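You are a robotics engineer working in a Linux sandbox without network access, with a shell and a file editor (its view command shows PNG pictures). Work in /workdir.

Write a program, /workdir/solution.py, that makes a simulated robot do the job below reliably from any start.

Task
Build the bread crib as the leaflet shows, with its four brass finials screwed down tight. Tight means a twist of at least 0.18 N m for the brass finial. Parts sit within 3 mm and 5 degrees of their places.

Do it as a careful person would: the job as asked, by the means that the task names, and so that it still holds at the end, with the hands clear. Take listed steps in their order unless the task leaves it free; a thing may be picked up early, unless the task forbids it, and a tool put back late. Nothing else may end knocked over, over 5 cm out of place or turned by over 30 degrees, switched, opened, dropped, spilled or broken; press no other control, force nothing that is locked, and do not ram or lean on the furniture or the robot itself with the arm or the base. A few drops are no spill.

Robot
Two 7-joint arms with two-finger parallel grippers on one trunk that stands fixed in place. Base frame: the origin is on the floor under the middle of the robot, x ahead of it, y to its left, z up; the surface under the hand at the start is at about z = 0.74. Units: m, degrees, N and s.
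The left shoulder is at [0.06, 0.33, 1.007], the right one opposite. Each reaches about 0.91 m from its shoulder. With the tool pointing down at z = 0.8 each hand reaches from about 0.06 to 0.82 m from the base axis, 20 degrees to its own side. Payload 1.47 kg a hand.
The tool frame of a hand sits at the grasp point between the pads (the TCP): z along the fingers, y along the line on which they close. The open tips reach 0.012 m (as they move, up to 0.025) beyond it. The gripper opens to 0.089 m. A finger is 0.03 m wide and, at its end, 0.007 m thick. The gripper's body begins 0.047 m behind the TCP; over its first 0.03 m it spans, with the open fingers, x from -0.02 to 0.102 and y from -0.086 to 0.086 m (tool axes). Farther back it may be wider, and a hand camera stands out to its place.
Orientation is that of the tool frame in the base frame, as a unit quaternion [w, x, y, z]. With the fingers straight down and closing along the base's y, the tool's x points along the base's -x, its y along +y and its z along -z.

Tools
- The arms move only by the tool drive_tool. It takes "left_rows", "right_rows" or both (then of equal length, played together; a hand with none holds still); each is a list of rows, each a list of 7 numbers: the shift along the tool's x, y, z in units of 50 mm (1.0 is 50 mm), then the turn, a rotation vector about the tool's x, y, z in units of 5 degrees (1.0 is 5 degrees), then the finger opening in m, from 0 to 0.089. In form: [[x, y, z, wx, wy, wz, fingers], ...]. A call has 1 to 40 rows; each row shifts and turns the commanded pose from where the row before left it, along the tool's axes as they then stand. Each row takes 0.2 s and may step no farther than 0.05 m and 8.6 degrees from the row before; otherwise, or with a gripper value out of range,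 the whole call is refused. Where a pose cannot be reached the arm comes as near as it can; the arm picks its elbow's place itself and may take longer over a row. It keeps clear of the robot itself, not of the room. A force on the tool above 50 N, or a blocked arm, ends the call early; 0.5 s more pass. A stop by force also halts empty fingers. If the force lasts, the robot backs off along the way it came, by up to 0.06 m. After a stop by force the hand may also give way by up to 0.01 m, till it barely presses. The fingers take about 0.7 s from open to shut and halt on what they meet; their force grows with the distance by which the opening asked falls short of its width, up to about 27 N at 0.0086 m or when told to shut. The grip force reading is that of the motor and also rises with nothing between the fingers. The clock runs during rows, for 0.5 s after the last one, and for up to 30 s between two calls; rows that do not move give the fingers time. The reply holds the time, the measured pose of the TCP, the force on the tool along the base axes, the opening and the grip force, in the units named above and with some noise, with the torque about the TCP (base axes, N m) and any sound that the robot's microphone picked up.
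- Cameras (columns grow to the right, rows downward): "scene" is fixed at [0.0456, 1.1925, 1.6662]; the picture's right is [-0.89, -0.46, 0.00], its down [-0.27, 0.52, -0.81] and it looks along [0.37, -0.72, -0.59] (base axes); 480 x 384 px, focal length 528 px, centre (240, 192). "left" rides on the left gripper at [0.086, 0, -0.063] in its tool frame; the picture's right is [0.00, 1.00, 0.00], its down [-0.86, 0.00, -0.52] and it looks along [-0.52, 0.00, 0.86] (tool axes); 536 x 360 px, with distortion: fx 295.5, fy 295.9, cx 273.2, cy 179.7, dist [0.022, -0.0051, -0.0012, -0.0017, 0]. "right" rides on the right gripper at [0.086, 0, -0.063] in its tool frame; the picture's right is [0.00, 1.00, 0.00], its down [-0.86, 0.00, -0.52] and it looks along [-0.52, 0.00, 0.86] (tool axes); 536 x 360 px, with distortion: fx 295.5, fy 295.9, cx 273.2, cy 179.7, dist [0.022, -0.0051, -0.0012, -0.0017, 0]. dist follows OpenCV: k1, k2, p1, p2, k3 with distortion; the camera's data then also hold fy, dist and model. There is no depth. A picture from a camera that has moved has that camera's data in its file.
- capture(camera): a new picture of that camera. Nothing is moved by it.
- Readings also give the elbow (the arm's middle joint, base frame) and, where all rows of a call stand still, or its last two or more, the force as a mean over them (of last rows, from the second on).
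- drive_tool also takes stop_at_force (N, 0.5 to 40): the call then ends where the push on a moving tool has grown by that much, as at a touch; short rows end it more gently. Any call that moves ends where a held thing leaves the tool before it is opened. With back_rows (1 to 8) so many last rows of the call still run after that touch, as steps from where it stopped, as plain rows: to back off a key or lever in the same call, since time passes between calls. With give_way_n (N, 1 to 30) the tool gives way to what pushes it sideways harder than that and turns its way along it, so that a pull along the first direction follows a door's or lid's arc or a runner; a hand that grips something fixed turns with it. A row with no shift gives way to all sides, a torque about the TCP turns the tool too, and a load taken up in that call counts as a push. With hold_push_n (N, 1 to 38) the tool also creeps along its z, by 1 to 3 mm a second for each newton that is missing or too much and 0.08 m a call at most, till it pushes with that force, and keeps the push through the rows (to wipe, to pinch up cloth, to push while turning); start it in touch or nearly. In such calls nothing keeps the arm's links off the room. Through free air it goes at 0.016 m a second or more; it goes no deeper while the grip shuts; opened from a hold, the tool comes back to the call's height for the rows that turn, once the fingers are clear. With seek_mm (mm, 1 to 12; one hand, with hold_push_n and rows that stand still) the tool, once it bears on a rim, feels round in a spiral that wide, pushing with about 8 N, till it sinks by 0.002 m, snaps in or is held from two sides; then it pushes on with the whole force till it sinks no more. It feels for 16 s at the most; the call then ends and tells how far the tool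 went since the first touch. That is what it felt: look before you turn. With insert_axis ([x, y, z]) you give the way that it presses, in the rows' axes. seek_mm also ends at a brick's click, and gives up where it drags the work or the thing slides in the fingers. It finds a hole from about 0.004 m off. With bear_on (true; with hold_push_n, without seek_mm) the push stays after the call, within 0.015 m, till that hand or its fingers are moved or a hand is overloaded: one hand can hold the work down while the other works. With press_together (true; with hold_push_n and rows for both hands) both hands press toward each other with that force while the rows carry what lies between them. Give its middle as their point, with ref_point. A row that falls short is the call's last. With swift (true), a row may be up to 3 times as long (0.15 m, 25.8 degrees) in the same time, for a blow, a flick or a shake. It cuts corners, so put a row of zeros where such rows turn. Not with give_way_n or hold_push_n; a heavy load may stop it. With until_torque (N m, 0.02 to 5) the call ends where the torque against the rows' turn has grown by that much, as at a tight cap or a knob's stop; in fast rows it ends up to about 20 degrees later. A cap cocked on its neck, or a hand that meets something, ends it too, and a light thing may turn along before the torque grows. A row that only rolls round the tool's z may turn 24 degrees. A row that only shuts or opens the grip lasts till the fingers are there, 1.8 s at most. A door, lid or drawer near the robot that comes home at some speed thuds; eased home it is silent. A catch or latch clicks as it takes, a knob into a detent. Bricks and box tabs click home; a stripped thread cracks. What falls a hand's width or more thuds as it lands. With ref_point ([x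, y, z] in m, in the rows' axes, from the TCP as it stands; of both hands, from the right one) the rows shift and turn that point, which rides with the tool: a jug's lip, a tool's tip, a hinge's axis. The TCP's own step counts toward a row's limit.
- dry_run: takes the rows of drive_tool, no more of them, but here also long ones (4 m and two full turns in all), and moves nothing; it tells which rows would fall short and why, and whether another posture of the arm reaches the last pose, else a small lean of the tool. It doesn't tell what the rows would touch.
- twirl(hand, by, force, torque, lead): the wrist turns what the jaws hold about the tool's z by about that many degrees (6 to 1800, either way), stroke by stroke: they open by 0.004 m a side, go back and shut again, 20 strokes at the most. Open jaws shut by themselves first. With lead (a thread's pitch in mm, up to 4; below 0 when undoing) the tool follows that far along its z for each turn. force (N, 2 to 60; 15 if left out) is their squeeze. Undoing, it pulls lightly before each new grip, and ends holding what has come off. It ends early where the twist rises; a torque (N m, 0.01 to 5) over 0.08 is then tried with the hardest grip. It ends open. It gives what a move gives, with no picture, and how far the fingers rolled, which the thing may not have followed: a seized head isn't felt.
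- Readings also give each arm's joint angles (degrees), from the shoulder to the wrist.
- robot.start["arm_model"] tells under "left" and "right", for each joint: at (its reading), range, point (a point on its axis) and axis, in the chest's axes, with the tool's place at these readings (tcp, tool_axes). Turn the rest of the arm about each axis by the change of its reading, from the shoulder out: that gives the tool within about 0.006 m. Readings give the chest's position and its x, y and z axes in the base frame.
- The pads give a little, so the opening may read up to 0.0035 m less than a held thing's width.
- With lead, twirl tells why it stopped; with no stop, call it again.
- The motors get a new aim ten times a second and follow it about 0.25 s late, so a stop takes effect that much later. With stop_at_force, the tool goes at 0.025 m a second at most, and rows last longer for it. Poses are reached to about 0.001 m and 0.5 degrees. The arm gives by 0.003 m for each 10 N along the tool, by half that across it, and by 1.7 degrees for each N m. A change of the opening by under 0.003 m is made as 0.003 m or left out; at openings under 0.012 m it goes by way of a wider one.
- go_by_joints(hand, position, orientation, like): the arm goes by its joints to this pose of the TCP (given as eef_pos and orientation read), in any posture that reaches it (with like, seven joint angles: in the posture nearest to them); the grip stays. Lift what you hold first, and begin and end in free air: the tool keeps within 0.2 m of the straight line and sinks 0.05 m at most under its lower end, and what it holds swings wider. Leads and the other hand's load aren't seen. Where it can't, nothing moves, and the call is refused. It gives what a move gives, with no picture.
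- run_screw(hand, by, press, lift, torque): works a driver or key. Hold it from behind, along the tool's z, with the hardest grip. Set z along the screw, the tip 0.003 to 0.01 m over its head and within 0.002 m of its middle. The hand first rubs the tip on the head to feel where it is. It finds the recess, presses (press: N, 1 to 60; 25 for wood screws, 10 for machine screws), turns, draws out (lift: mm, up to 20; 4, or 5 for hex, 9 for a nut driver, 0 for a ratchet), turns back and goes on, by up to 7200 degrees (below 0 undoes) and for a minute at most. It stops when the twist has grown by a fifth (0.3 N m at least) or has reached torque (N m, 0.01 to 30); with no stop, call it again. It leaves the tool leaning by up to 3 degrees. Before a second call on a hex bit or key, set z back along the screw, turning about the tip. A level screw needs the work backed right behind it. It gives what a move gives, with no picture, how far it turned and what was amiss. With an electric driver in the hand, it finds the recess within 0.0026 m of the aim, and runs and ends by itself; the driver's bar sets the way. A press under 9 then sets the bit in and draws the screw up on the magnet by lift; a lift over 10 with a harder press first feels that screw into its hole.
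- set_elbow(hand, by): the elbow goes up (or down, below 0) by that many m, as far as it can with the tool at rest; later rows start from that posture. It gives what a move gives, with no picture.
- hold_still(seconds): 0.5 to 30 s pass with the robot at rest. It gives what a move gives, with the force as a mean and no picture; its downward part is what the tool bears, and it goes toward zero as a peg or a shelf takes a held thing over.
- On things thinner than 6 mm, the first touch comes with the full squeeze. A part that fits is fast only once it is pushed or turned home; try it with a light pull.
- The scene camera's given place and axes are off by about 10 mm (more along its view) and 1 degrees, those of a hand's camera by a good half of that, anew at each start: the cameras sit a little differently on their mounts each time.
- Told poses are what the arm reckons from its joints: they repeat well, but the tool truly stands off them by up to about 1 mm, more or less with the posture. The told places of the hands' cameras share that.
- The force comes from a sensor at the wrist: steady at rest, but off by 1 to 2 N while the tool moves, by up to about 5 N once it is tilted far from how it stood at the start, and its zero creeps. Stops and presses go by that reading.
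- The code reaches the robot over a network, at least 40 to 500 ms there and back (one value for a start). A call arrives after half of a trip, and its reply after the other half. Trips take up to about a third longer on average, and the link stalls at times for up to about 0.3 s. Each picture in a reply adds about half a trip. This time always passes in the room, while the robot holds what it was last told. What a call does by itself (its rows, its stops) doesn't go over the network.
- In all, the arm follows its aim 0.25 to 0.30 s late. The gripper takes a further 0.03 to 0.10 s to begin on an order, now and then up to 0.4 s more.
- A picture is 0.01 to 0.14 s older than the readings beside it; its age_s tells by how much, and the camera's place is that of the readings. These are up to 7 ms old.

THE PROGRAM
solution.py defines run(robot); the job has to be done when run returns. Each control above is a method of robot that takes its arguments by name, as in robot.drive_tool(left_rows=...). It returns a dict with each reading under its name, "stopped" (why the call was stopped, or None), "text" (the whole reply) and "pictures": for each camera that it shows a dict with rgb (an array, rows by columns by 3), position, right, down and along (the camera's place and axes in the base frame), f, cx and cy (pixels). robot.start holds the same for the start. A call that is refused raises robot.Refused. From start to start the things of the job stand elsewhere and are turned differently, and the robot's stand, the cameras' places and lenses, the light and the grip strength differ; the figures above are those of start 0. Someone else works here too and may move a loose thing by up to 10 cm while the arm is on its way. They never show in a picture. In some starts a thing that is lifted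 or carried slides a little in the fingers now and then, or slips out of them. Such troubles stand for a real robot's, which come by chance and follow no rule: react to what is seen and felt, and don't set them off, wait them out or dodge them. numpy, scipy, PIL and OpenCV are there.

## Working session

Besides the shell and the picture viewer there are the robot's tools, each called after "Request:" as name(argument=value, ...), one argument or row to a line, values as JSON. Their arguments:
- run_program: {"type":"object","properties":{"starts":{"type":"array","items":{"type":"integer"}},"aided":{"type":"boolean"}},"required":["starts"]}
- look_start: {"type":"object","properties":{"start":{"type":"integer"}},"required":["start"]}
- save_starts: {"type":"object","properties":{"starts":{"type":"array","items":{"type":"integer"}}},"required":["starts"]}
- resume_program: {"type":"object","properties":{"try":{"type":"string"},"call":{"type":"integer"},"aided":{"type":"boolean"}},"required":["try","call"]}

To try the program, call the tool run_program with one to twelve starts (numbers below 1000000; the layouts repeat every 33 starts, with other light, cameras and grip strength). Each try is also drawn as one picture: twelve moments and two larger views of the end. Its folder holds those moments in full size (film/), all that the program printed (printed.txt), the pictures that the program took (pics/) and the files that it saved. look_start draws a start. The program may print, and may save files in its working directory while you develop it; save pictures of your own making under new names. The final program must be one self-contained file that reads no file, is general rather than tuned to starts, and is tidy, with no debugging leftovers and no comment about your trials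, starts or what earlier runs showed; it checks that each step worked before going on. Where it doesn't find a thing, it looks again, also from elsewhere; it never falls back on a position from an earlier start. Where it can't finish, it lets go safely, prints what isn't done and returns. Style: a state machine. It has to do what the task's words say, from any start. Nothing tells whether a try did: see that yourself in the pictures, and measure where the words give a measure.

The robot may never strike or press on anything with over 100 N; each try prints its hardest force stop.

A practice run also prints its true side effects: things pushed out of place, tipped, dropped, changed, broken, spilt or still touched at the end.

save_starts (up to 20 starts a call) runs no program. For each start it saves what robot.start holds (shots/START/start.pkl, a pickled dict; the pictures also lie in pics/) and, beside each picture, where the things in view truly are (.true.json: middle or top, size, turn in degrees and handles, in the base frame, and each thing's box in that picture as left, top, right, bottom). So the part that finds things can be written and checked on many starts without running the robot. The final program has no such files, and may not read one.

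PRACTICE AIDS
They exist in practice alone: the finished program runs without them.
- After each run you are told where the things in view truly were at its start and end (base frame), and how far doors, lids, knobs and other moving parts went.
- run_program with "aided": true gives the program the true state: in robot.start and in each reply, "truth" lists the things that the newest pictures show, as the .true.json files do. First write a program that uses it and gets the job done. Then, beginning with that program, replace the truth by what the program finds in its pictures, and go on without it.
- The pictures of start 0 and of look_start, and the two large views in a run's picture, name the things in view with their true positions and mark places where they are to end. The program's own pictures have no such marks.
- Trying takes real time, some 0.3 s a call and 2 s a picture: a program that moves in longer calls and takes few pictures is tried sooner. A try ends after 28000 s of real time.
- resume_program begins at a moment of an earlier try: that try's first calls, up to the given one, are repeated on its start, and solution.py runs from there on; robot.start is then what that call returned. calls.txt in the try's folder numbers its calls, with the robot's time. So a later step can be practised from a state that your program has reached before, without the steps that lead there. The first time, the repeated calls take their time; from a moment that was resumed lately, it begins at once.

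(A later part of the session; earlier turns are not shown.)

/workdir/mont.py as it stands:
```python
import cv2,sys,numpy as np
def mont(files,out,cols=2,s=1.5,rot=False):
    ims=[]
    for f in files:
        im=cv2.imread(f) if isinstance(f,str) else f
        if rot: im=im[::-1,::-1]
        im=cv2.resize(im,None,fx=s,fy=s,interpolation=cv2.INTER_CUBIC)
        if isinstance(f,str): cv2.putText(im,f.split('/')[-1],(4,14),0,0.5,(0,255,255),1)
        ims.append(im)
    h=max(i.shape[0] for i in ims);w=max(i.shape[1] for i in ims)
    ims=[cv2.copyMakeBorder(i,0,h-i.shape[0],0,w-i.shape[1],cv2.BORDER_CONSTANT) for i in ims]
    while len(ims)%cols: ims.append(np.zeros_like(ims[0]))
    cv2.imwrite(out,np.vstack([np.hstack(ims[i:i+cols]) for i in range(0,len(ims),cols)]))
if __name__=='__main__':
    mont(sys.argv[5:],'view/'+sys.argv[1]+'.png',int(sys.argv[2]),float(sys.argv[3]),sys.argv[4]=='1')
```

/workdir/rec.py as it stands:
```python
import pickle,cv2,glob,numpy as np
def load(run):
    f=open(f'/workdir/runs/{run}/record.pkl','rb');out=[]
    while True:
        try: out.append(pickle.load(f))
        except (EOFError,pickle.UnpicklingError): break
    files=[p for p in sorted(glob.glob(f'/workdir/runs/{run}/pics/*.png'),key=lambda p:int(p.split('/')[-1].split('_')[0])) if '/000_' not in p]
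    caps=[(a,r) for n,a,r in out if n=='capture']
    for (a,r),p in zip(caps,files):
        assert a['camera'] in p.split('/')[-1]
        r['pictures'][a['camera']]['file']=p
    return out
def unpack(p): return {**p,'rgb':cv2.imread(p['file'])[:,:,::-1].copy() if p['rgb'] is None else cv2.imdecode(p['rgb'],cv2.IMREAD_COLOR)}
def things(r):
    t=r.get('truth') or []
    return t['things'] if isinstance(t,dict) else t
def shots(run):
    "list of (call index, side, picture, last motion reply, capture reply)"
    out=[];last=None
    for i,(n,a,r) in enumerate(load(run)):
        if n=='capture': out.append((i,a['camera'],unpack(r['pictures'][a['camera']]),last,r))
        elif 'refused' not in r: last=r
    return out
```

```bash
cd /workdir && cat src/p3_shapes.py src/p5_plan.py
```

```text
# ---------------------------------------------------------------- shapes

TABLE, BLACK, OAK, WALNUT, ASH, BRASS, COPPER, GREEN, PAPER = range(9)
RING = np.array([(np.cos(angle), np.sin(angle), 0) for angle in np.radians(np.arange(7.5, 360, 15))])


class Piece:
    """A convex body of one material, with points strewn along its edges and round its holes.

    It is given in mm. A hole is (x, y, diameter) and shows as a dark disc in the top and the bottom face.
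    """

    def __init__(self, material, corners, holes=()):
        self.material, self.corners = material, np.array(corners) / 1000
        low, high = self.corners.min(axis=0), self.corners.max(axis=0)
        self.box = np.array(list(itertools.product(*zip(low, high))))
        hull = ConvexHull(self.corners)
        self.planes, self.triangles = np.unique(hull.equations.round(6), axis=0), self.corners[hull.simplices]
        samples = []
        for face, others in enumerate(hull.neighbors):
            for k, other in enumerate(others):
                one, two = hull.equations[[face, other], :3]
                if face < other and one @ two < 0.9999:
                    start, end = np.delete(self.triangles[face], k, axis=0)
                    count = int(np.ceil(norm(end - start) / 0.004))
                    samples += [(start + (end - start) * (n + 0.5) / count, end - start, one, two)
                                for n in range(count)]
        edge_count = len(samples)
        for (x, y, diameter), (z, face) in itertools.product(holes, [(high[2], UP), (low[2], -UP)]):
            samples += [((x / 1000, y / 1000, z) + diameter / 2000 * out, np.cross(UP, out), face, -out)
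                        for out in RING[::2]]
        self.points, self.tangents, self.one, self.two = np.array(samples).transpose(1, 0, 2)
        self.rims = np.arange(len(samples)) >= edge_count

    @cached_property
    def skin(self):
        """Points all over the surface."""
        points = []
        for triangle in self.triangles:
            count = int(norm(triangle - np.roll(triangle, 1, axis=0)).max() / 0.005) + 1
            shares = [(i, j, count - i - j) for i in range(count + 1) for j in range(count + 1 - i)]
            points.append(np.array(shares) @ triangle / count)
        points = np.vstack(points)
        return points[np.unique(np.round(points / 0.004), axis=0, return_index=True)[1]]

    def contour(self, eye):
        """The points on the outline as seen from the eye, the outward normals there, and which are on holes."""
        rays = (self.points - eye) / norm(self.points - eye)[:, None]
        one, two = np.sum(self.one * rays, axis=1), np.sum(self.two * rays, axis=1)
        on = np.where(self.rims, one < -0.4, one * two < 0)
        normals = np.cross(rays[on], self.tangents[on])
        outward = np.where(self.rims[:, None], self.two, self.one + self.two)[on]
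        return self.points[on], normals * np.sign(np.sum(normals * outward, axis=1))[:, None], self.rims[on]

    def entry(self, eye, rays):
        """How far each ray runs till it enters the body."""
        closing = rays @ self.planes[:, :3].T
        runs = -(self.planes[:, :3] @ eye + self.planes[:, 3]) / np.where(closing == 0, 1e-12, closing)
        enter, leave = np.where(closing < 0, runs, 0).max(axis=1), np.where(closing >= 0, runs, np.inf).min(axis=1)
        return np.where(enter < leave, enter, np.inf)


def block(material, xs, ys, zs, holes=()):
    return Piece(material, list(itertools.product(xs, ys, zs)), holes)


def slab(material, length, width, height, holes=()):
    """A block about its middle, with bevelled top edges."""
    return Piece(material, [(x * (length / 2 - inset), y * (width / 2 - inset), z) for x in (-1, 1) for y in (-1, 1)
                            for inset, z in [(0, -height / 2), (0, height / 2 - 3), (3, height / 2)]], holes)


def drum(material, rings, x=0.0, y=0.0, holes=()):
    """A turned body from (height, diameter) pairs."""
    return Piece(material, np.vstack([(x, y, z) + diameter / 2 * RING for z, diameter in rings]), holes)


@dataclass(eq=False)
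class Kind:
    """A kind of thing, as pieces about its middle."""
    name: str
    pieces: list
    bulk: int = None                # how many of the pieces make up its footprint, if not all
    rests: tuple = (np.eye(4),)     # the turns in which it can stand or lie, in the order of their use
    yaw_range: float = 90.0         # how far it may be turned about the vertical, up to its symmetry
    round: bool = False             # a turned part, about its z
    two_ended: bool = False         # either end may be up
    grip: float = 0.0               # how far above its middle the pads hold it when it stands
    offsets: tuple = (0.0,)         # how far from its middle, either way, they may hold it when it lies

    @property
    def material(self):
        return self.pieces[0].material

    @cached_property
    def corners(self):
        return np.vstack([piece.corners for piece in self.pieces[:self.bulk]])

    @cached_property
    def size(self):
        return np.ptp(self.corners, axis=0)

    @property
    def width(self):
        return self.size[1]

    @property
    def long_axis(self):
        return 2 if self.round else 0

    def resting(self, x, y, turned):
        """The pose on the table at this place."""
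        return shift(x, y, TABLE_Z - apply(turned, self.corners)[:, 2].min()) @ turned


SPINDLE_SPOTS = [(-52, -52), (0, -52), (52, -52), (104, 0), (52, 52), (0, 52), (-52, 52), (-104, 0)]
ROD_SPOTS = [(-104, -52), (104, -52), (104, 52), (-104, 52)]

BASE = Kind("base", [slab(OAK, 250, 146, 24, [(*spot, 12.4) for spot in SPINDLE_SPOTS])]
            + [drum(COPPER, [(12, 5.6), (111, 5.6)], *spot) for spot in ROD_SPOTS]
            + [drum(BRASS, [(111, 6), (122.5, 6)], *spot) for spot in ROD_SPOTS], bulk=1)
ROD = Kind("rod", [drum(COPPER, [(-55, 6), (55, 6)])], round=True, grip=0.012)
RACK = Kind("rack", [slab(GREEN, 172, 84, 30)])
LEAFLET = Kind("leaflet", [Piece(PAPER, [(x + back, y, z) for x, z in [(-76, -133), (70, 133)]
                                         for y in (-210, 210) for back in (0, 6)]),
                           block(PAPER, (-74, 114), (-210, 210), (-133, -129))], bulk=1, yaw_range=40)
ROUND_RESTS = (np.eye(4), turn(y=90))
RAIL_RESTS = (np.eye(4), turn(y=90), turn(x=90), turn(x=180))
SPINDLE = Kind("spindle", [drum(ASH, [(-59, 8.5), (-56, 12), (56, 12), (59, 8.5)])],
               rests=ROUND_RESTS, round=True, two_ended=True, grip=0.043, offsets=(0.0, 0.022, 0.043))
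POST = Kind("post", [drum(WALNUT, [(-42, 25.5), (42, 25.5)], holes=[(0, 0, 8.5)])],
            rests=ROUND_RESTS, round=True, two_ended=True, grip=0.031, offsets=(0.0, 0.026))
FINIAL = Kind("finial", [drum(BRASS, [(-14, 21.3), (-11.5, 21.3), (-8, 15)]),
                         drum(BRASS, [(-8, 15), (-3, 25.8), (7.2, 25.8), (12.4, 20), (15, 8)])],
              rests=(*ROUND_RESTS, turn(x=180)), round=True, grip=0.003, offsets=(0.0, 0.008))
LONG_RAIL = Kind("long rail", [block(OAK, xs, (-12, 12), (-8, top), holes) for xs, top, holes in [
    ((-128, -117), 8, []), ((-117, -91.3), 0, [(-104, 0, 6.7)]),
    ((-91.3, 91.3), 8, [(x, 0, 12.2) for x in (-52, 0, 52)]),
    ((91.3, 117), 0, [(104, 0, 6.7)]), ((117, 128), 8, [])]], rests=RAIL_RESTS, offsets=(0.0, 0.026, 0.052, 0.078))
SHORT_RAIL = Kind("short rail", [block(OAK, xs, (-12, 12), (bottom, 8), holes) for xs, bottom, holes in [
    ((-76, -65), -8, []), ((-65, -39.3), 0, [(-52, 0, 6.7)]), ((-39.3, 39.3), -8, [(0, 0, 12.2)]),
    ((39.3, 65), 0, [(52, 0, 6.7)]), ((65, 76), -8, [])]], rests=RAIL_RESTS, offsets=(0.0, 0.026, 0.052))
RAILS = (LONG_RAIL, SHORT_RAIL)
FINGER = Kind("finger", [Piece(BLACK, [(side * x, y, z) for side in (-1, 1) for x, y, z in [
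    (12, 0, 1), (12, 7, 1), (16.5, 0, -11), (16.5, 8, -11), (17, 0, -70), (17, 18, -70)]])])


@dataclass(eq=False)
class Seat:
    """A place for a part in its host's frame. The part first meets the host when it is the entry above it."""
    kind: Kind
    pose: np.ndarray
    entry: float = 0.0
    filled: bool = False
    fast: bool = False              # a rail is pressed home, a finial is screwed tight
    cost: float = 0.0               # of bringing the part on from here, if it is only put by

    @property
    def done(self):
        return self.filled and (self.fast or self.kind in (SPINDLE, POST))


def crib_seats():
    """The seats in the leaflet's order."""
    return ([Seat(SPINDLE, shift(x / 1000, y / 1000, 0.052), 0.019) for x, y in SPINDLE_SPOTS]
            + [Seat(POST, shift(x / 1000, y / 1000, 0.054), 0.111) for x, y in ROD_SPOTS]
            + [Seat(LONG_RAIL, shift(0, y, 0.104), 0.027) for y in (-0.052, 0.052)]
            + [Seat(SHORT_RAIL, shift(x, 0, 0.104) @ turn(z=90), 0.019) for x in (-0.104, 0.104)]
            + [Seat(FINIAL, shift(x / 1000, y / 1000, 0.126), 0.011) for x, y in ROD_SPOTS])


def rack_seats():
    return [Seat(SPINDLE, shift(x, y, 0.049), 0.025) for x in (-0.069, -0.023, 0.023, 0.069) for y in (-0.026, 0.026)]


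@dataclass(eq=False)
class Thing:
    """A thing in its pose, with its seats."""
    kind: Kind
    pose: np.ndarray
    seats: list = field(default_factory=list)

    def bodies(self):
        members = [(self.kind, self.pose)] + [(seat.kind, self.pose @ seat.pose) for seat in self.seats if seat.filled]
        return [(piece, pose) for kind, pose in members for piece in kind.pieces]

    def corners(self):
        return apply(self.pose, self.kind.corners)

    def skin(self):
        return np.vstack([apply(pose, piece.skin) for piece, pose in self.bodies()])

    @property
    def width(self):
        """Its size along the y of the frame that its pose is given in."""
        return self.kind.size[np.abs(self.pose[1, :3]).argmax()]

    def overlaps(self, other):
        return any(np.all(np.abs(apply(invert(one.pose), two.pose[:3, 3])) < one.kind.size / 2)
                   for one, two in [(self, other), (other, self)])


def tip_reach(opening):
    """How far the fingertips stand beyond the TCP."""
    return np.sqrt(0.055 ** 2 - (opening / 2 - 0.009) ** 2) - 0.0299


def fingers(tool, opening):
    return [Thing(FINGER, tool @ turn(z=angle) @ shift(0, opening / 2, tip_reach(opening))) for angle in (0, 180)]
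# ---------------------------------------------------------------- planning

PAD = 0.013                 # the point between the pads that is put on a part, beyond the TCP
BY_THE_TIPS = 0.0065        # so far off its axis a finial is held that is to be laid on its side
STROKE_START = 145.0        # the twist at which a screwing stroke begins
MAX_TILT = 62.0
PITCHES = (0, 10, -10, 20, -20, 30, -30, 38, 45, -45, 60, -60)
ROLLS = (0, 6, -6, 12, -12, 17, -17, 22, -22)       # beyond 20 the upper finger only just catches a rail
YAWS = [turn(z=yaw) for yaw in range(0, 360, 10)]


def hand_boxes(opening):
    """Boxes round one half of the hand, as (from x, to x, from y, to y, to z). They run on backward without end."""
    gap, tip = opening / 2, tip_reach(opening)
    return np.array([(-0.013, 0.013, gap, gap + 0.007, tip), (-0.016, 0.016, gap, gap + 0.012, tip - 0.011),
                     (-0.018, 0.018, gap, gap + 0.030, -0.020), (-0.020, 0.020, gap, max(0.064, gap + 0.042), -0.035),
                     (-0.035, 0.035, 0, 0.056, -0.047), (0.0, 0.118, 0, 0.024, -0.050),
                     (-0.060, 0.0, 0, 0.040, -0.078), (-0.065, 0.065, 0, 0.065, -0.135)])


def lowest(tool, opening):
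    """The height of the lowest corner of each of the hand's boxes."""
    boxes, (across, along, ahead) = hand_boxes(opening), tool[2, :3]
    return tool[2, 3] + (across * boxes[:, :2]).min(axis=1) - abs(along) * boxes[:, 3] + ahead * boxes[:, 4]


def clearance(tool, opening, points):
    """The gap between the hand and the nearest of these points, up to 0.02."""
    x, y, z = apply(invert(tool), points).T
    near = (x > -0.085) & (x < 0.14) & (np.abs(y) < 0.11) & (z < 0.045)
    x, y, z = x[near, None], np.abs(y[near, None]), z[near, None]
    x0, x1, y0, y1, z1 = hand_boxes(opening).T
    return np.maximum.reduce([x0 - x, x - x1, y0 - y, y - y1, z - z1]).min(initial=0.02)


def tilt_of(tool):
    return 180 - lean_of(tool)


@dataclass(eq=False)
class Move:
    """A pose of the hand at a part, with the opening that has room there, and how awkward it is."""
    cost: float
    arm: Arm
    tool: np.ndarray
    opening: float
    hold: np.ndarray                # the part's pose in the tool's frame
    goal: tuple = None              # the host and the seat that the part is put in


def rate(arm, tool, width, points, floor=TABLE_Z):
    """The cost of a pose and the best opening round this width, or None if it is out of reach or has no room."""
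    if tilt_of(tool) > MAX_TILT or not arm.reaches(tool) or not arm.reaches(shift(z=0.03) @ tool):
        return None
    options = []
    for opening in (width + 0.020, width + 0.009) if width else (0,):
        heights = lowest(tool, opening) - floor
        room = min(clearance(tool, opening, points), heights[4:].min() - 0.006) if heights.min() > -0.0001 else 0
        if room > 0.0015:
            options.append((3 * max(0, 1 - room / 0.009) ** 2 + max(0, 1 - room / 0.02), opening))
        if room > 0.006:
            break
    if not options:
        return None
    cost, opening = min(options)
    cost += sum(2 * np.exp(-(norm(tool[:3, 3] - pose[:3, 3]) / 0.02) ** 2 - (angle_between(tool, pose) / 30) ** 2)
                for pose in arm.failures)
    return cost + tilt_of(tool) / 15 + max(0, 1 - arm.slack(tool) / 0.01) / 2 + (arm.polar(tool)[3] / 250) ** 2, opening


def grip_frames(part):
    """Frames for the pads on a part, with y across it and z upward: (cost, frames that hold it alike, rolls)."""
    kind, pose = part.kind, part.pose
    if abs(pose[2, kind.long_axis]) > 0.8:
        frame = pose if kind.round else pose @ turn(y=90)
        groups = [YAWS] if kind.round else [[yaw] for yaw in YAWS[::9]]
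        if kind is FINIAL and frame[2, 2] < 0:
            groups += [[yaw @ shift(offset) for yaw in YAWS] for offset in (-BY_THE_TIPS, BY_THE_TIPS)]
        frame = frame @ turn(x=180 * (frame[2, 2] < 0)) @ shift(z=kind.grip)
        return [(0, [frame @ yaw for yaw in group], (0,)) for group in groups]
    frame = (shift(*pose[:3, 3]) @ pointing(pose[:3, 2]) if kind.round
             else min((pose @ turn(x=roll) for roll in range(0, 360, 90)), key=lean_of))
    return [(abs(offset) * (0 if kind.round else 50), [frame @ shift(offset) @ turn(z=yaw)], ROLLS)
            for offset in np.union1d(kind.offsets, np.negative(kind.offsets)) for yaw in (0, 180)]


def on_part(frame, pitch, width, floor, under):
    """The tool pose with the pads at this frame, raised along its z where the fingertips would meet the floor,
    or stand out beyond the part's underside."""
    grip = turn(y=pitch) @ FINGERS_DOWN @ shift(z=-PAD)
    lack = floor + (0.0005 if abs(frame[2, 1]) > 0.05 else 0.0025) - lowest(frame @ grip, width + 0.009)[:2].min()
    return frame @ shift(z=max(lack / frame[2, 2], under + 0.001 - lowest(grip, width + 0.009)[:2].min(), 0)) @ grip


def surroundings(part, points):
    """The height that a part rests at, and what a hand that comes straight down to it has to keep clear of."""
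    floor = max(TABLE_Z, part.corners()[:, 2].min())
    points = points[norm(points[:, :2] - part.pose[:2, 3]) < 0.35]
    points = np.vstack([points - depth * UP for depth in (0, 0.025, 0.05, 0.075)])
    return floor, points[points[:, 2] > floor + 0.003]


def picks(arms, part, points):
    """The best pose of each arm for each way to hold this part, cheapest first."""
    floor, points = surroundings(part, points)
    moves = []
    for (cost, frames, rolls), pitch in itertools.product(grip_frames(part), PITCHES):
        framed = Thing(part.kind, invert(frames[0]) @ part.pose)
        width, under = framed.width, framed.corners()[:, 2].min()
        hold = invert(on_part(frames[0], pitch, width, floor, under)) @ part.pose
        options = {arm: [] for arm in arms}
        for frame, roll in itertools.product(frames, rolls if abs(pitch) <= 20 else (0,)):
            frame = frame @ turn(x=roll)
            tool = on_part(frame, pitch, width, floor, under)
            if part.kind.round and lowest(invert(frame) @ tool, width)[0] > -0.003:
                continue
            for arm in arms:
                if rated := rate(arm, tool, width, points, floor):
                    extra = abs(pitch) / 30 + abs(roll) / (8 if abs(roll) < 20 else 2)
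                    options[arm].append(Move(cost + extra + rated[0], arm, tool, rated[1], hold))
        moves += [min(found, key=lambda move: move.cost) for found in options.values() if found]
    return sorted(moves, key=lambda move: move.cost)


def pushes(arms, part, along, length, points):
    """Yields the poses from which the shut fingertips can push a part so far in this direction."""
    skin, middle = part.skin(), part.pose[:3, 3]
    floor, points = surroundings(part, points)
    lane = skin[np.abs(np.cross(skin - middle, along)[:, 2]) < 0.008]
    rear = lane[(lane @ along).argmin()]
    start = shift(*middle + along * ((rear - middle) @ along - 0.018)) @ turn(z=heading(along))
    swept = np.vstack([points - along * gone for gone in np.arange(0, length + 0.001, 0.01)] + [skin])
    swept = swept[np.unique(np.round(swept / 0.004), axis=0, return_index=True)[1]]
    for yaw, pitch, roll in itertools.product(YAWS[::9], (0, 20, -20, 38, -38, 52, -52), (0, 15, -15, 30, -30)):
        tool = start @ yaw @ turn(roll, pitch) @ FINGERS_DOWN @ shift(z=-tip_reach(0))
        tool = shift(z=max(floor + 0.002, rear[2] - 0.012) - lowest(tool, 0)[0]) @ tool
        for arm in arms:
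            if arm.reaches(shift(*along * length) @ tool) and (rated := rate(arm, tool, 0, swept, floor)):
                yield Move(rated[0], arm, tool, 0, invert(tool) @ part.pose)


def way_out(arms, part, points):
    """The best (move, way) that pushes a hemmed-in part to where it can be picked, or None."""
    solid, skin, options = KDTree(points[points[:, 2] > part.corners()[:, 2].min() + 0.003]), part.skin(), []
    least = min(solid.query(skin)[0].min() - 0.001, 0.004)
    for side, slant in itertools.product(range(0, 360, 90), (0, 10, -10, 22, -22)):
        along = turn(z=heading(part.pose[:3, part.kind.long_axis]) + side + slant)[:3, 0]
        for length in (0.03, 0.05, 0.08, 0.12):
            moved = Thing(part.kind, shift(*along * length) @ part.pose)
            path = skin + along * np.arange(0.005, length + 0.001, 0.005)[:, None, None]
            if solid.query(path)[0].min() < least or not (moves := list(pushes(arms, part, along, length, points))):
                break
            move, then = min(moves, key=lambda move: move.cost), picks(arms, moved, np.vstack([moved.skin(), points]))
            options.append((move.cost + (then[0].cost if then else 20) + 20 * length + abs(slant) / 15,
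                            move, along * length))
    return min(options, key=lambda option: option[0])[1:] if options else None


def alike(kind, pose):
    """The poses in which a part sits as well as in this one."""
    turns = np.array(YAWS if kind.round else YAWS[::18])
    return pose @ (np.vstack([turns, turns @ turn(x=180)]) if kind.two_ended else turns)


def put(arm, hold, goals, points):
    """The best pose of this arm to put what it holds in one of these (host, seat), or None."""
    options = []
    for host, seat in goals:
        place, in_crib, width = host.pose @ seat.pose, host.kind is BASE, Thing(seat.kind, hold).width
        tools = alike(seat.kind, place) @ invert(hold)
        for tool in tools[tools[:, 2, 2] < -np.cos(np.radians(MAX_TILT))]:
            if not arm.reaches(shift(z=seat.entry + 0.012) @ tool):
                continue
            if in_crib and seat.kind is FINIAL and (tilt_of(tool) > 3 or arm.polar(tool)[3] < STROKE_START - 12):
                continue
            if rated := rate(arm, tool, width, points):
                cost = seat.cost + rated[0] - 0.3 * place[0, 3]
                if in_crib:
                    outward = (place - host.pose)[:2, 3]
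                    cost += 0.3 * (1 - tool[:2, 0] @ outward / norm(outward))
                    cost += 40 * abs(hold[0, 3]) * (seat.kind in RAILS)
                options.append(Move(cost, arm, tool, rated[1], hold, (host, seat)))
    return min(options, key=lambda move: move.cost, default=None)


def skin_of(things):
    return np.vstack([thing.skin() for thing in things])


def plan(arms, parts, goals, things):
    """The cheapest (cost, part, pick) that brings one of the parts to one of the goals in one go."""
    best, puts = (np.inf, None, None), {}
    if not goals:
        return best
    choices = [(pick, part) for part in parts for pick in picks(arms, part, skin_of({*things, part}))]
    for pick, part in sorted(choices, key=lambda choice: choice[0].cost):
        if pick.cost + min(seat.cost for _, seat in goals) > best[0] - 0.3:
            break
        tilt = pick.hold[:3, part.kind.long_axis] if part.kind.round else pick.hold[:3, :3].ravel()
        way = pick.arm, *tilt.round(1), *pick.hold[:3, 3].round(3)
        if way not in puts:
            puts[way] = put(pick.arm, pick.hold, goals, skin_of(thing for thing in things if thing is not part))
        if puts[way] and pick.cost + puts[way].cost < best[0]:
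            best = pick.cost + puts[way].cost, part, pick
    return best


def free_places(kind, rest, things):
    """Poses for a part that rests in this way at a few roomy spots of the table, those between the arms first."""
    taken = KDTree(skin_of(things)[:, :2])
    spots = np.array(list(itertools.product(np.arange(0.32, 0.68, 0.02), np.arange(-0.44, 0.45, 0.02))))
    upright, places = abs(rest[2, 2]) > 0.999, []
    for yaw in (0,) if kind.round and upright else range(0, 180 if upright or kind.two_ended else 360, 45):
        footprint = Thing(kind, turn(z=yaw) @ rest).skin()[::5, :2]
        room = taken.query(spots[:, None] + footprint)[0].min(axis=1)
        merit = np.minimum(room, 0.08) - 0.1 * norm(spots - (0.48, 0))
        merit[room < 0.025] = -np.inf
        for _ in range(5 if kind.round and upright else 3):
            if merit.max() > -np.inf:
                spot = spots[merit.argmax()]
                places.append(kind.resting(*spot, turn(z=yaw) @ rest))
                merit[norm(spots - spot) < 0.15] = -np.inf
    return places
```

```bash
cd /workdir && cat src/p4_view.py; cat lg2.py; cat t21.py; ls; ls runs 2>/dev/null | tail -30
```

```text
# ---------------------------------------------------------------- pictures

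# For each material, in units of the table's colour: its usual colour, and its ranges of warmth, greenness and light.
COLOURS = np.array([(1, 1, 1), (0.35, 0.35, 0.35), (1.9, 1.45, 0.9), (0.95, 0.7, 0.45), (1.7, 1.5, 1.1),
                    (1.3, 1.05, 0.45), (1.35, 0.85, 0.25), (1.1, 1.2, 0.87), (1.8, 1.7, 1.5)])
RANGES = {BLACK: [(-0.4, 0.3), (-0.2, 0.2), (-9.0, -0.85)],
          OAK: [(0.58, 1.10), (-0.005, 0.06), (-0.5, 2.0)],
          WALNUT: [(0.40, 0.95), (-0.10, -0.022), (-1.2, 0.3)],
          ASH: [(0.28, 0.52), (0.0, 0.065), (-0.1, 2.0)],
          BRASS: [(0.40, 3.00), (0.075, 0.70), (-1.6, 2.0)],
          COPPER: [(1.00, 2.50), (0.02, 0.35), (-1.0, 0.4)],
          GREEN: [(0.08, 0.40), (0.10, 0.25), (-0.8, 1.0)],
          PAPER: [(0.08, 0.50), (-0.03, 0.04), (0.2, 2.0)]}
FRINGES = np.array([0.12, 0.025, 0.25])
CONTRAST = np.eye(3) - 0.8 / 3
BORDER = 7


def leverage(frame, points, pulls):
    """How six small changes of a frame move its points along the pulls."""
    points, pulls = apply(invert(frame), points), pulls @ frame[:3, :3]
    return np.hstack([pulls, np.radians(np.cross(points, pulls))])


class View:
    """A picture of a hand camera, freed of distortion."""

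    def __init__(self, arm, picture):
        self.arm, self.tool = arm, arm.pose
        self.fingers = fingers(self.tool, arm.width)
        self.held = [Thing(arm.part.kind, self.tool @ arm.part.pose)] if arm.part else []
        self.lens = np.array([[picture["f"], 0, picture["cx"] - 0.5],
                              [0, picture["fy"], picture["cy"] - 0.5], [0, 0, 1]])
        self.told = shift(*picture["position"])
        self.told[:3, :3] = Rotation.from_matrix(np.transpose([picture[axis] for axis in (
            "right", "down", "along")])).as_matrix()
        self.rgb = cv2.undistort(cv2.GaussianBlur(picture["rgb"].astype(np.float32), (0, 0), 0.6),
                                 self.lens, np.asarray(picture["dist"]))

    @property
    def camera(self):
        return self.told @ nudge(self.arm.camera_error)

    @cached_property
    def likeness(self):
        """For each material a picture of how well the pixels fit it, from 0 to 1."""
        red, green, blue = cv2.split(np.log(cv2.GaussianBlur(self.rgb, (0, 0), 0.7) / self.arm.table_colour + 0.03))
        features = [red - blue, green - red + 0.38 * (red - blue), green]
        maps = np.zeros((len(COLOURS), *red.shape), np.float16)
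        for material, ranges in RANGES.items():
            misfit = [np.maximum(low - value, value - high) / fringe
                      for value, (low, high), fringe in zip(features, ranges, FRINGES)]
            maps[material] = np.clip(1 - np.max(misfit, axis=0), 0, 1)
        return maps

    def uncovered(self, bodies):
        """A picture that is 1 where neither these bodies nor the fingers are in the way."""
        mask = np.zeros(self.rgb.shape[:2], np.uint8)
        for piece, pose in bodies:
            corners = self.project(apply(pose, piece.corners))
            if corners.min() > -1e4:
                cv2.fillConvexPoly(mask, cv2.convexHull(np.round(corners).astype(np.int32)), 1)
        free = (1 - cv2.dilate(mask, np.ones((3, 3)))) * (1 - self.likeness[BLACK])
        return np.pad(free[BORDER:-BORDER, BORDER:-BORDER].astype(np.float32), BORDER)

    def project(self, points):
        """The pixels of these points; those behind the camera land far outside."""
        seen = apply(invert(self.camera), points) @ self.lens.T
        return np.where(seen[..., 2:] > 0.01, seen[..., :2] / np.maximum(seen[..., 2:], 0.01), -1e4)

    def shows(self, pixels):
        return np.all((pixels > BORDER) & (pixels < np.array(self.rgb.shape[1::-1]) - BORDER), axis=-1)

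    def cast(self, pixels, things):
        """For each pixel the depth and the number of the first body there, and the materials by these numbers."""
        camera = self.camera
        rays = np.c_[pixels, np.ones(len(pixels))] @ np.linalg.inv(self.lens).T @ camera[:3, :3].T
        bodies = [body for thing in dict.fromkeys(things + self.held + self.fingers) for body in thing.bodies()]
        depth, hit = np.full(len(pixels), np.inf), np.full(len(pixels), -1)
        for number, (piece, pose) in enumerate(bodies):
            corners = self.project(apply(pose, piece.box))
            near = np.flatnonzero(np.all((pixels >= corners.min(axis=0)) & (pixels <= corners.max(axis=0)), axis=1)
                                  | (corners.min() <= -1e4))
            if len(near):
                entry = piece.entry(apply(invert(pose), camera[:3, 3]), rays[near] @ pose[:3, :3])
                first = entry < depth[near]
                depth[near[first]], hit[near[first]] = entry[first], number
        return depth, hit, np.array([piece.material for piece, _ in bodies] + [TABLE])

    def outline(self, thing, others):
        """The visible outline of a thing: points, pulls in pixels a metre, pixels, outward ways, both materials."""
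        camera = self.camera
        points, normals, owners = [], [], []
        for number, (piece, pose) in enumerate(thing.bodies()):
            on, out, rim = piece.contour(apply(invert(pose), camera[:3, 3]))
            points.append(apply(pose, on))
            normals.append(out @ pose[:3, :3].T)
            owners.append(np.c_[np.full(len(on), number), rim])
        points, normals, (owners, rims) = np.vstack(points), np.vstack(normals), np.vstack(owners).T
        pixels = self.project(points)
        points, normals, owners, rims, pixels = (
            values[self.shows(pixels)] for values in (points, normals, owners, rims, pixels))
        depths = apply(invert(camera), points)[:, 2]
        normals /= norm(normals @ camera[:3, :2])[:, None]
        across = normals @ camera[:3, :2]
        behind, hits, materials = self.cast(np.vstack([pixels - 0.7 * across, pixels + 2.5 * across]), [thing, *others])
        inside, outside = hits.reshape(2, -1)
        beyond = np.where(rims, BLACK, materials[outside])
        good = (inside == owners) & (beyond != materials[owners]) & np.where(
            rims, outside == owners, behind[len(points):] > depths - 0.002)
        return (points[good], (normals * self.lens[0, 0] / depths[:, None])[good], pixels[good], across[good],
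                materials[owners][good], beyond[good])

    def edges(self, thing, others, reach):
        """The outline's points and pulls, and how many pixels farther out the picture has each edge (or NaN)."""
        points, pulls, pixels, across, inner, outer = self.outline(thing, others)
        if not len(points):
            return points, pulls, np.zeros(0)
        offsets = np.arange(-reach - 4, reach + 5)
        grid = (pixels[:, None] + offsets[:, None] * across[:, None]).astype(np.float32)
        colours = cv2.remap(self.rgb, grid[..., 0], grid[..., 1], cv2.INTER_LINEAR) / self.arm.table_colour
        shiny = (inner == BRASS) & (outer == TABLE)             # here only the hue counts, because of highlights
        colours[shiny] /= colours[shiny].mean(axis=2, keepdims=True) + 0.05
        steps = COLOURS[inner] - COLOURS[outer]
        probes = steps @ CONTRAST
        level = np.einsum("nkc,nc->nk", colours, probes / np.sum(probes * steps, axis=1, keepdims=True))
        fall = np.where(self.shows(grid[:, 3:-3]), level[:, 2:-4] - level[:, 4:-2], 0)
        before, peak, after = fall[:, :-2], fall[:, 1:-1], fall[:, 2:]
        merit = np.sqrt(np.clip(peak, 0, 0.5)) * np.exp(-0.5 * (offsets[4:-4] / reach) ** 2)
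        columns, lines = np.clip(np.round(grid).astype(int), 0, np.array(self.rgb.shape[1::-1]) - 1).transpose(2, 0, 1)
        like = self.likeness[inner[:, None], lines, columns]
        within = np.max([like[:, k:k + 2 * reach + 1] for k in range(3)], axis=0)
        merit *= (peak >= before) & (peak > after) & (peak > 0.1) & (within > 0.1)
        merit *= 0.5 + within - 0.7 * like[:, 8:]
        best = np.arange(len(points)), merit.argmax(axis=1)
        fine = (after - before)[best] / np.maximum(2 * (2 * peak - before - after)[best], 1e-6)
        return points, pulls, np.where(merit[best] > 0, offsets[4:-4][best[1]] + fine, np.nan)

    def bore_vote(self, finial, others):
        """1 if the bore in a finial's foot shows as a dark spot, -1 if it should and does not, else 0."""
        spots = apply(finial.pose, np.vstack([-0.0125 * UP, 0.007 * RING - 0.014 * UP]))
        pixels, ray = self.project(spots), spots[0] - self.camera[:3, 3]
        if ray @ finial.pose[:3, 2] < 0.5 * norm(ray) or self.cast(pixels[:1], [finial, *others])[1][0] != 0:
            return 0
        light = map_coordinates(self.rgb.sum(axis=2), pixels.T[::-1], order=1)
        return np.sign(0.55 * np.median(light[1:]) - light[0])


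def fit(thing, views, others, play, frame=None, reaches=(10, 5, 3, 3), camera_play=None, unseen=0.0):
    """Moves a thing so that its outline lies on the edges in the views. Returns the share of it that does,
    in the direction in which the least of it does; a direction in which the views show none counts as unseen.

    The play says how far the thing may be off, as six small changes of the frame. With a camera play, the
    cameras' places on the hands are corrected too.
    """
    frame = shift(*thing.pose[:3, 3]) if frame is None else frame
    start = invert(frame) @ thing.pose
    arms = list(dict.fromkeys(view.arm for view in views)) if camera_play else []
    stiffness = np.diag(np.concatenate([play, *len(arms) * [camera_play]]) ** -2.0)
    change = np.concatenate([np.zeros(6), *(arm.camera_error for arm in arms)])
    for reach in reaches:
        rows, gaps = [], []
        for view in views:
            points, pulls, gap = view.edges(thing, others, reach)
            rows.append(np.hstack([leverage(frame @ nudge(change[:6]), points, pulls)]
                                  + [leverage(view.camera, points, -pulls) * (arm is view.arm) for arm in arms]))
            gaps.append(gap)
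        rows, gaps, step = np.vstack(rows), np.nan_to_num(np.concatenate(gaps), nan=1e3), np.zeros_like(change)
        for scale in np.geomspace(reach / 2, reach / 5, 6):
            weighted = rows.T / (1 + ((gaps - rows @ step) / scale) ** 2) ** 2 / (2 * scale) ** 2
            step = np.linalg.solve(weighted @ rows + stiffness, weighted @ gaps - stiffness @ change)
        change = change + step
        thing.pose = frame @ nudge(change[:6]) @ start
        for arm, error in zip(arms, change[6:].reshape(-1, 6)):
            arm.camera_error = error
    ways = rows[:, :2] / norm(rows[:, :3])[:, None]
    met = ways[np.abs(gaps - rows @ step) < 1.3]
    shares = np.linalg.solve(ways.T @ ways + np.eye(2), met.T @ met + unseen * np.eye(2))
    return float(np.linalg.eigvals(shares).real.min())


# ---------------------------------------------------------------- searching the table

CELL = 0.003
MAP_CORNER, MAP_SHAPE = np.array([0.14, -0.78, TABLE_Z + CELL]), (300, 520)
AXES = np.array([(turn(z=yaw) @ turn(y=-rise))[:3, 0] for rise in range(0, 91, 6)
                 for yaw in np.arange(0, 360 if rise else 180, 5 / max(np.cos(np.radians(rise)), 0.01))])
ON_TABLE = (0.006, 0.006, 0.0002, 0.2, 0.2, 6.0)
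LEVEL = (0.006, 0.006, 0.006, 0.2, 0.2, 12.0)
ANYHOW = (0.006, 0.006, 0.006, 12.0, 12.0, 12.0)


def table_colour(views):
    """The table's colour to this camera: that of the bluer half of what lies before the robot."""
    spots = [(x, y, TABLE_Z) for x in np.arange(0.35, 0.8, 0.01) for y in np.arange(-0.42, 0.42, 0.01)]
    colours = []
    for view in views:
        pixels = view.project(spots)
        pixels = pixels[view.shows(pixels) & (pixels[:, 1] < 0.6 * len(view.rgb))].astype(int)
        colours.append(view.rgb[pixels[:, 1], pixels[:, 0]])
    colours = np.vstack(colours) + 1
    warmth = colours[:, 0] / colours[:, 2]
    return np.median(colours[warmth < np.percentile(warmth, 65)], axis=0)


def plan_views(views, known, material, heights, doubt):
    """For each height a map of how much the views show this material there, apart from the known things.

    The doubt counts like so many more views that do not show it.
    """
    slabs = [kind.pieces[0] for kind in (BASE, RACK) if kind.material != material]
    bodies = [(piece, pose) for thing in known for piece, pose in thing.bodies() if piece not in slabs]
    sums = np.zeros((len(heights), *MAP_SHAPE, 2), np.float32)
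    for view in views:
        mask = view.uncovered(bodies)
        picture, lens = np.dstack([view.likeness[material] * mask, mask]), view.lens @ invert(view.camera)[:3]
        for layer, height in zip(sums, heights):
            warp = lens @ [[0, CELL, MAP_CORNER[0]], [CELL, 0, MAP_CORNER[1]], [0, 0, height], [0, 0, 1]]
            layer += cv2.warpPerspective(picture, warp, MAP_SHAPE[::-1], flags=cv2.INTER_LINEAR | cv2.WARP_INVERSE_MAP)
    return sums[..., 0] / (sums[..., 1] + doubt)


def stamp(corners):
    """A filter that answers to this footprint with nothing of its kind around it."""
    half = int(np.abs(corners[:, :2]).max() / CELL) + 6
    inside = np.zeros((2 * half + 1, 2 * half + 1), np.uint8)
    cv2.fillConvexPoly(inside, cv2.convexHull(np.int32(16 * (corners[:, 1::-1] / CELL + half))), 1, shift=4)
    around = cv2.dilate(inside, np.ones((9, 9))) - cv2.dilate(inside, np.ones((3, 3)))
    return np.float32(inside / inside.sum() - around / around.sum())


def guesses(kind, count, views, known):
    """The likeliest poses of things that stand upright on the table, by colour and footprint."""
    corners = apply(kind.resting(0, 0, np.eye(4)), kind.corners)
    corners = corners[corners[:, 2] < TABLE_Z + 0.13]
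    heights = np.arange(TABLE_Z + 0.001 + 0.7 * np.ptp(corners[:, 2]), TABLE_Z, -0.03)
    evidence = plan_views(views, known, kind.material, heights, doubt=0.2).mean(axis=0)
    steps = 1 if kind.round else int(np.clip(200 * kind.size.max(), 6, 45))
    yaws = np.linspace(-kind.yaw_range, kind.yaw_range, steps, endpoint=False)
    scores = np.array([cv2.filter2D(evidence, -1, stamp(apply(turn(z=yaw), corners)), borderType=cv2.BORDER_REPLICATE)
                       for yaw in yaws])
    best = scores.max(axis=0)
    peaks = np.argwhere((best == cv2.dilate(best, np.ones((15, 15)))) & (best > 0.2))
    peaks = sorted(peaks, key=lambda peak: -best[tuple(peak)])[:count]
    return [kind.resting(*MAP_CORNER[:2] + CELL * peak, turn(z=yaws[scores[:, peak[0], peak[1]].argmax()]))
            for peak in peaks]


def find(kind, count, views, known, least=0.45):
    """Up to so many things of a kind that stand upright on the table, apart from the known things."""
    things = [Thing(kind, pose) for pose in guesses(kind, count + 2, views, known)]
    shares = {thing: fit(thing, views, known, ON_TABLE, reaches=(6, 4, 3)) for thing in things}
    found = []
    for thing in sorted(things, key=shares.get, reverse=True):
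        if shares[thing] > least and not any(thing.overlaps(other) for other in found + known):
            found.append(thing)
    return found[:count]


def sightings(kind, views, known):
    """Yields the middle and the axis of what looks like a part that lies or leans anyhow, the likeliest first."""
    heights = MAP_CORNER[2] + CELL * np.arange(52)
    evidence = gaussian_filter(plan_views(views, known, kind.material, heights, doubt=1.0), kind.width / 5 / CELL)
    evidence = evidence.transpose(1, 2, 0)
    cells = np.argwhere(evidence > max(0.15, 0.4 * evidence.max()))
    cells = cells[::len(cells) // 5000 + 1]
    line = np.linspace(-0.45, 0.45, 11)[:, None] * kind.size[kind.long_axis] / CELL
    scores = np.array([map_coordinates(evidence, (cells[:, None] + line * axis).T, order=0).mean(axis=0)
                       for axis in AXES])
    while scores.max(initial=0) > 0.15:
        axis, cell = np.unravel_index(scores.argmax(), scores.shape)
        yield MAP_CORNER + CELL * cells[cell], AXES[axis]
        scores[:, CELL * norm(cells - cells[cell]) < 0.06] = 0


def levelled(kind, turned):
    """The nearest turn in which a part rests on a level top, if there is one near."""
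    if kind.round and abs(turned[2, 2]) < 0.7:
        level = pointing(turned[:3, 2] * (1, 1, 0)) @ turn(y=90)
        return level if abs(turned[2, 2]) < 0.15 else None
    axis = np.abs(turned[2, :3]).argmax()
    lean = np.cross(turned[:3, axis] * np.sign(turned[2, axis]), UP)
    return turn(*np.degrees(np.arcsin(lean))) @ turned if norm(lean) < 0.25 else None


def identify(kind, middle, axis, views, known):
    """The part that fits a sighting best, and the share of its outline that the views bear out."""
    def rated(part, play):
        share = fit(part, views, known, play, reaches=(5, 3, 3))
        share -= 40 * max(TABLE_Z - 0.002 - part.corners()[:, 2].min(), 0)
        return share + (0.08 * sum(view.bore_vote(part, known) for view in views) if kind is FINIAL else 0)

    if kind is FINIAL:
        turns = [np.eye(4), turn(x=180)] + [turn(z=yaw) @ turn(y=90) for yaw in range(0, 360, 45)]
    else:
        turns = [pointing(axis) @ turn(y=90)] if kind.round else [
            pointing(axis) @ turn(x=roll) for roll in range(0, 360, 45)]
    shares = {}
    for turned in turns:
        part = Thing(kind, shift(*middle) @ turned)
        fit(part, views, known, ANYHOW, reaches=(14, 10, 6))
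        shares[part] = rated(part, ANYHOW)
    part = max(shares, key=shares.get)
    if (level := levelled(kind, shift(*-part.pose[:3, 3]) @ part.pose)) is not None:
        part = Thing(kind, shift(*part.pose[:3, 3]) @ level)
        fit(part, views, known, LEVEL, reaches=(5, 3))
        gap = min(part.corners()[:, 2].min() - TABLE_Z - np.array([0, BASE.size[2]]), key=abs)
        part.pose = shift(z=-gap * (abs(gap) < 0.003)) @ part.pose
        shares[part] = rated(part, ON_TABLE) + 0.08
    return max(shares.items(), key=lambda entry: entry[1])
import sys,re
# the story of each setback
for run in sys.argv[1:]:
    print('==',run);out=[]
    for l in open(f'runs/{run}/log.txt'):
        m=re.match(r'\[(\d+) (\d+)\] +(.*)',l.rstrip())
        if not m: continue
        n,t,b=m.groups();b=re.sub(r'\s+',' ',b).replace('[ ','[').replace(' ]',']').replace('. ',' ').replace('.]',']')
        if b.startswith('DROP'): out.append(f'\n{n} '+b)
        elif b.startswith('!!') and 'let fall' not in b: out.append(f'\n{n} '+b.replace('Setback','')[:95])
        elif b.startswith('identify'): out.append(f'|{n} id'+re.sub(r'\[.*\] -> ','',b[8:]))
        elif b.startswith('->') and 'SPARE' in b: out.append(f'|{n} spare '+b.split()[2][:5])
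        elif b.startswith('->') and ' None ' in b and float(re.search(r'cost (\S+)',b)[1])>3: out.append(f'|{n} pick '+b.split()[2][:5]+re.search(r'cost( \S+)',b)[1])
        elif b.startswith('drive_tool') and 'seek' not in b and 'sank' in b: out.append('|seek')
        elif b.startswith(('unscrew','pull')): out.append('|'+b.split()[0])
    print(' '.join(out).strip())
from dv import *
import glob,re,numpy as np
o=[]
for d in sorted(sum([glob.glob(f'runs/{a}_*') for a in sys.argv[1:]],[])):
    L=open(d+'/log.txt').read().split('\n');rec=load(d[5:])
    for l in L:
        if m:=re.match(r'\[(\d+) \d+\] screw (\w+)',l):
            n,s=int(m[1]),m[2];j=max(k for k in range(n) if rec[k][0]=='capture')-1
            o.append((round((rec[n+1][2][s+'_eef_pos'][2]-rec[n][2][s+'_eef_pos'][2])*1e3,1),round(rec[n+1][2][s+'_force'][2]-rec[j][2][s+'_force'][2],1)))
o=np.array(o);print(np.percentile(o,[0,5,25,50,75,95,100],axis=0).T);print(o[o[:,1]>-1].tolist())
a.txt
an1.py
an2.py
b.txt
ba.py
bak
build.py
cal.pkl
dv.py
e.py
ed.py
fin.py
fin2.py
hack1.py
hack2.py
hack3.py
he_left.npy
lay.py
lg.py
lg2.py
mkw.py
mont.py
pics
rec.py
roll.py
rp.py
runs
sh.py
shots
solution.py
src
start0
t.py
t1.py
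t10.py
t11.py
t12.py
t13.py
t14.py
t15.py
t16.py
t17.py
t18.py
t19.py
t2.py
t20.py
t21.py
t22.py
t3.py
t4.py
t5.py
t6.py
t7.py
t8.py
t9.py
tr.py
view
vis0.py
worlds.pkl
xlib.py
028_start39
028_start40
028_start41
028_start42
028_start43
028_start44
029_start45
029_start46
029_start47
029_start48
029_start49
029_start50
029_start51
029_start52
029_start53
029_start54
029_start55
029_start77
030_start56
030_start57
030_start58
030_start59
030_start60
030_start61
030_start62
030_start63
030_start64
030_start65
030_start80
030_start87
```

```bash
cd /workdir && cat tr.py dv.py; grep -n "screw" runs/030_start63/log.txt | head -20; python lg2.py 030_start63
```

```text
# truth of the things near the hand for a range of calls: tr.py RUN from to [name]
from dv import *
exec(src('p1_geo.py'))
np.set_printoptions(precision=1,suppress=True,linewidth=200)
rec=load(sys.argv[1]);a,b=int(sys.argv[2]),int(sys.argv[3]);name=sys.argv[4] if len(sys.argv)>4 else ''
for i,(n,ar,r) in list(enumerate(rec))[a:b+1]:
    if 'refused' in r: print(i,n,r);continue
    if n=='capture':
        print(i,'cap',ar['camera'],[(t['name'][-6:],*(np.array(t['centre'])*1000).round(1).tolist(),round(t['tilt']),round(t['yaw'])) for t in truth_of(r) if name and name in t['name']])
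    else:
        s='left' if 'left_rows' in ar or ar.get('hand')=='left' else 'right';rows=ar.get(s+'_rows',[[0]])
        print(i,n,s,len(rows),rows[0][-1],f"t{r['t']:.1f}",np.array(r[s+'_eef_pos'])*1000,'w',r[s+'_grip_width'],'F',r[s+'_force'],(r['stopped'] or '')[:50])
# development helpers: views from records
import sys,os
sys.path.insert(0,'/workdir')
from rec import load,unpack,things as truth_of,shots
from mont import mont
def src(*names):
    return '\n\n'.join(open(f'/workdir/src/{n}').read() for n in names)
class R: pass
def setup(G,run):
    "arms, views, truth things of a recorded run"
    np=G['np'];rec=load(run);r=R();r.start=rec[0][2]
    arms={s:G['Arm'](r,s) for s in('left','right')};views=[];T={}
    for n,a,rep in rec:
        for t in truth_of(rep): T.setdefault((t['name'],tuple(round(c,2) for c in t['centre'])),t)
        if n=='capture': views.append(G['View'](arms[a['camera']],unpack(rep['pictures'][a['camera']])))
        elif 'refused' not in rep:
            for arm in arms.values(): arm.reply=rep
    return arms,views,list(T.values())
def truth_things(G,T):
    K={'crib base':'BASE','ash spindle':'SPINDLE','turned post':'POST','long rail':'LONG_RAIL','short rail':'SHORT_RAIL','brass finial':'FINIAL'}
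    out=[]
    for t in T:
        if t['name'] not in K: continue
        c=list(t['centre'])
        if t['name']=='crib base': c[2]=0.752
        th=G['Thing'](G[K[t['name']]],G['shift'](*c)@G['turn'](z=t['yaw']))
        if not any(G['norm'](o.pose[:3,3]-th.pose[:3,3])<0.005 for o in out): out.append(th)
    return out
def draw(G,view,things,others=None,s=1.5,reach=3):
    import cv2,numpy as np
    im=cv2.resize(np.clip(view.rgb[:,:,::-1],0,255).astype(np.uint8),None,fx=s,fy=s,interpolation=cv2.INTER_CUBIC)
    for t in things:
        oth=[o for o in (others or things) if o is not t]
        px=view.outline(t,oth)[2];g=view.edges(t,oth,reach)[2]
        for p,x in zip(px,g):
            cv2.circle(im,tuple(int(v*16) for v in (p+0.5)*s-0.5),16,(0,255,0) if abs(x)<1.3 else (0,0,255),-1,cv2.LINE_AA,4)
    return im
309:[384 1002] screw left w 0.0257
331:[436 1127] screw right w 0.0257
353:[485 1247] screw right w 0.0257
399:[561 1488] screw left w 0.0257
402:[565 1502] !! screw Setback('the finial is not on its rod')
414:[611 1629] unscrew right w 0.0257
418:[614 1832] !! unscrew Setback('the finial does not come off')
492:[824 2394] unscrew left w 0.0257
508:[841 2611] unscrew right w 0.0257
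512:[844 2680] !! unscrew Setback('the finial does not come off')
545:[964 3012] unscrew right w 0.0257
== 030_start63
205 !! carry ('stopped in row 9 (right hand): the held thing left the tool; the commanded pose is n |243 id post 0.98 [733.7 58.8 752.7] lean 90 yaw 47 |243 pick post 7.2 
331 !! carry ('stopped in row 6 (right hand): the held thing left the tool; the commanded pose is n |370 id finial 0.85 [513.2 -318.1 752.4] lean 90 yaw -149 |seek |530 spare finia |537 pick finia 3.8 |544 spare finia 
565 !! screw ('the finial is not on its rod') |605 id finial 0.61 [509.9 158.7 776.4] lean 90 yaw 39 |unscrew 
614 !! unscrew ('the finial does not come off') |655 id finial 0.18 [137.6 -780.8 838.8] lean 90 yaw 97 |655 id finial 0.03 [233.6 -781 883.2] lean 90 yaw -37 |667 id finial 0.14 [155.2 -771.1 835.1] lean 90 yaw -5 |667 id finial 0.20 [138.1 -782.4 776.4] lean 90 yaw -7 |678 id finial 0.19 [156.1 -787.9 788.7] lean 0 yaw -32 |678 id finial 0.13 [153.4 -755.1 846.6] lean 90 yaw 128 |690 id finial 0.73 [359.5 233.6 886.4] lean 0 yaw 20 |696 spare finia 
703 !! release ('the finial is not where it was') |770 id finial 0.42 [787.3 -55.5 776.4] lean 90 yaw 73 |784 id finial 0.10 [166.7 -781.1 865.6] lean 90 yaw 130 |784 id finial 0.14 [281 -760.2 895.4] lean 90 yaw 90 |796 id finial 0.21 [172.5 -785.8 848.2] lean 90 yaw 93 |796 id finial 0.11 [143.8 -782.3 760.5] lean 90 yaw 3 |807 id finial 0.17 [164.7 -781.8 853.8] lean 90 yaw 96 |807 id finial 0.18 [194.6 -766.7 895.1] lean 90 yaw 83 |818 id finial 0.74 [610.2 -56 885] lean 0 yaw -63 |unscrew |828 spare finia |835 pick finia 3.5 |unscrew 
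844 !! unscrew ('the finial does not come off') |911 id finial 0.52 [776.4 -30.7 776.4] lean 90 yaw 81 |925 id finial 0.12 [197.4 -719.5 891.9] lean 0 yaw 9 |925 id finial 0.10 [160.1 -777.5 859] lean 90 yaw -13 |937 id finial 0.18 [154.3 -786.1 854.3] lean 90 yaw 91 |937 id finial 0.10 [228.4 -778 880.5] lean 90 yaw 88 |949 id finial 0.14 [147.2 -782.4 822.6] lean 90 yaw 34 |949 id finial 0.22 [175.2 -760.3 873.5] lean 90 yaw -174 |unscrew |968 spare finia |975 pick short 3.7 
982 !! carry ('stopped in row 19 (left hand): the held thing left the tool; the commanded pose is n |1048 id short rail 0.20 [513.5 -170.6 826.5] lean 75 yaw -136 |1048 id short rail 0.28 [552.9 -210.3 815.2] lean 116 yaw -179 |1059 id finial 0.45 [381.3 -241.9 776.4] lean 90 yaw 88 |1073 id finial 0.17 [137.1 -779.7 840.5] lean 90 yaw -6 |1073 id finial 0.16 [153.6 -762.4 893.3] lean 90 yaw 86 |1085 id finial 0.15 [157.7 -773.3 836.8] lean 90 yaw -5 |1085 id finial 0.19 [141.2 -783.4 781.2] lean 90 yaw -7 |1096 id finial 0.20 [159.4 -786.3 786.1] lean 0 yaw -46 |1096 id finial 0.14 [166.7 -755.2 841.2] lean 90 yaw -44 |1108 id finial 0.09 [197.1 -510.9 744.9] lean 90 yaw 46 |1108 id finial 0.28 [218.3 -466.5 780.9] lean 90 yaw -54 |1114 spare short 
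1127 !! carry ('stopped in row 4 (right hand): the held thing left the tool; the commanded pose is n 
1178 !! survey ('the base does not fit its pictures') 
1227 !! survey ('the base does not fit its pictures') 
1276 !! survey ('the base does not fit its pictures') 
1325 !! survey ('the base does not fit its pictures') 
1374 !! survey ('the base does not fit its pictures') 
1423 !! survey ('the base does not fit its pictures') 
1472 !! survey ('the base does not fit its pictures') 
1521 !! survey ('the base does not fit its pictures') 
1570 !! survey ('the base does not fit its pictures')
```

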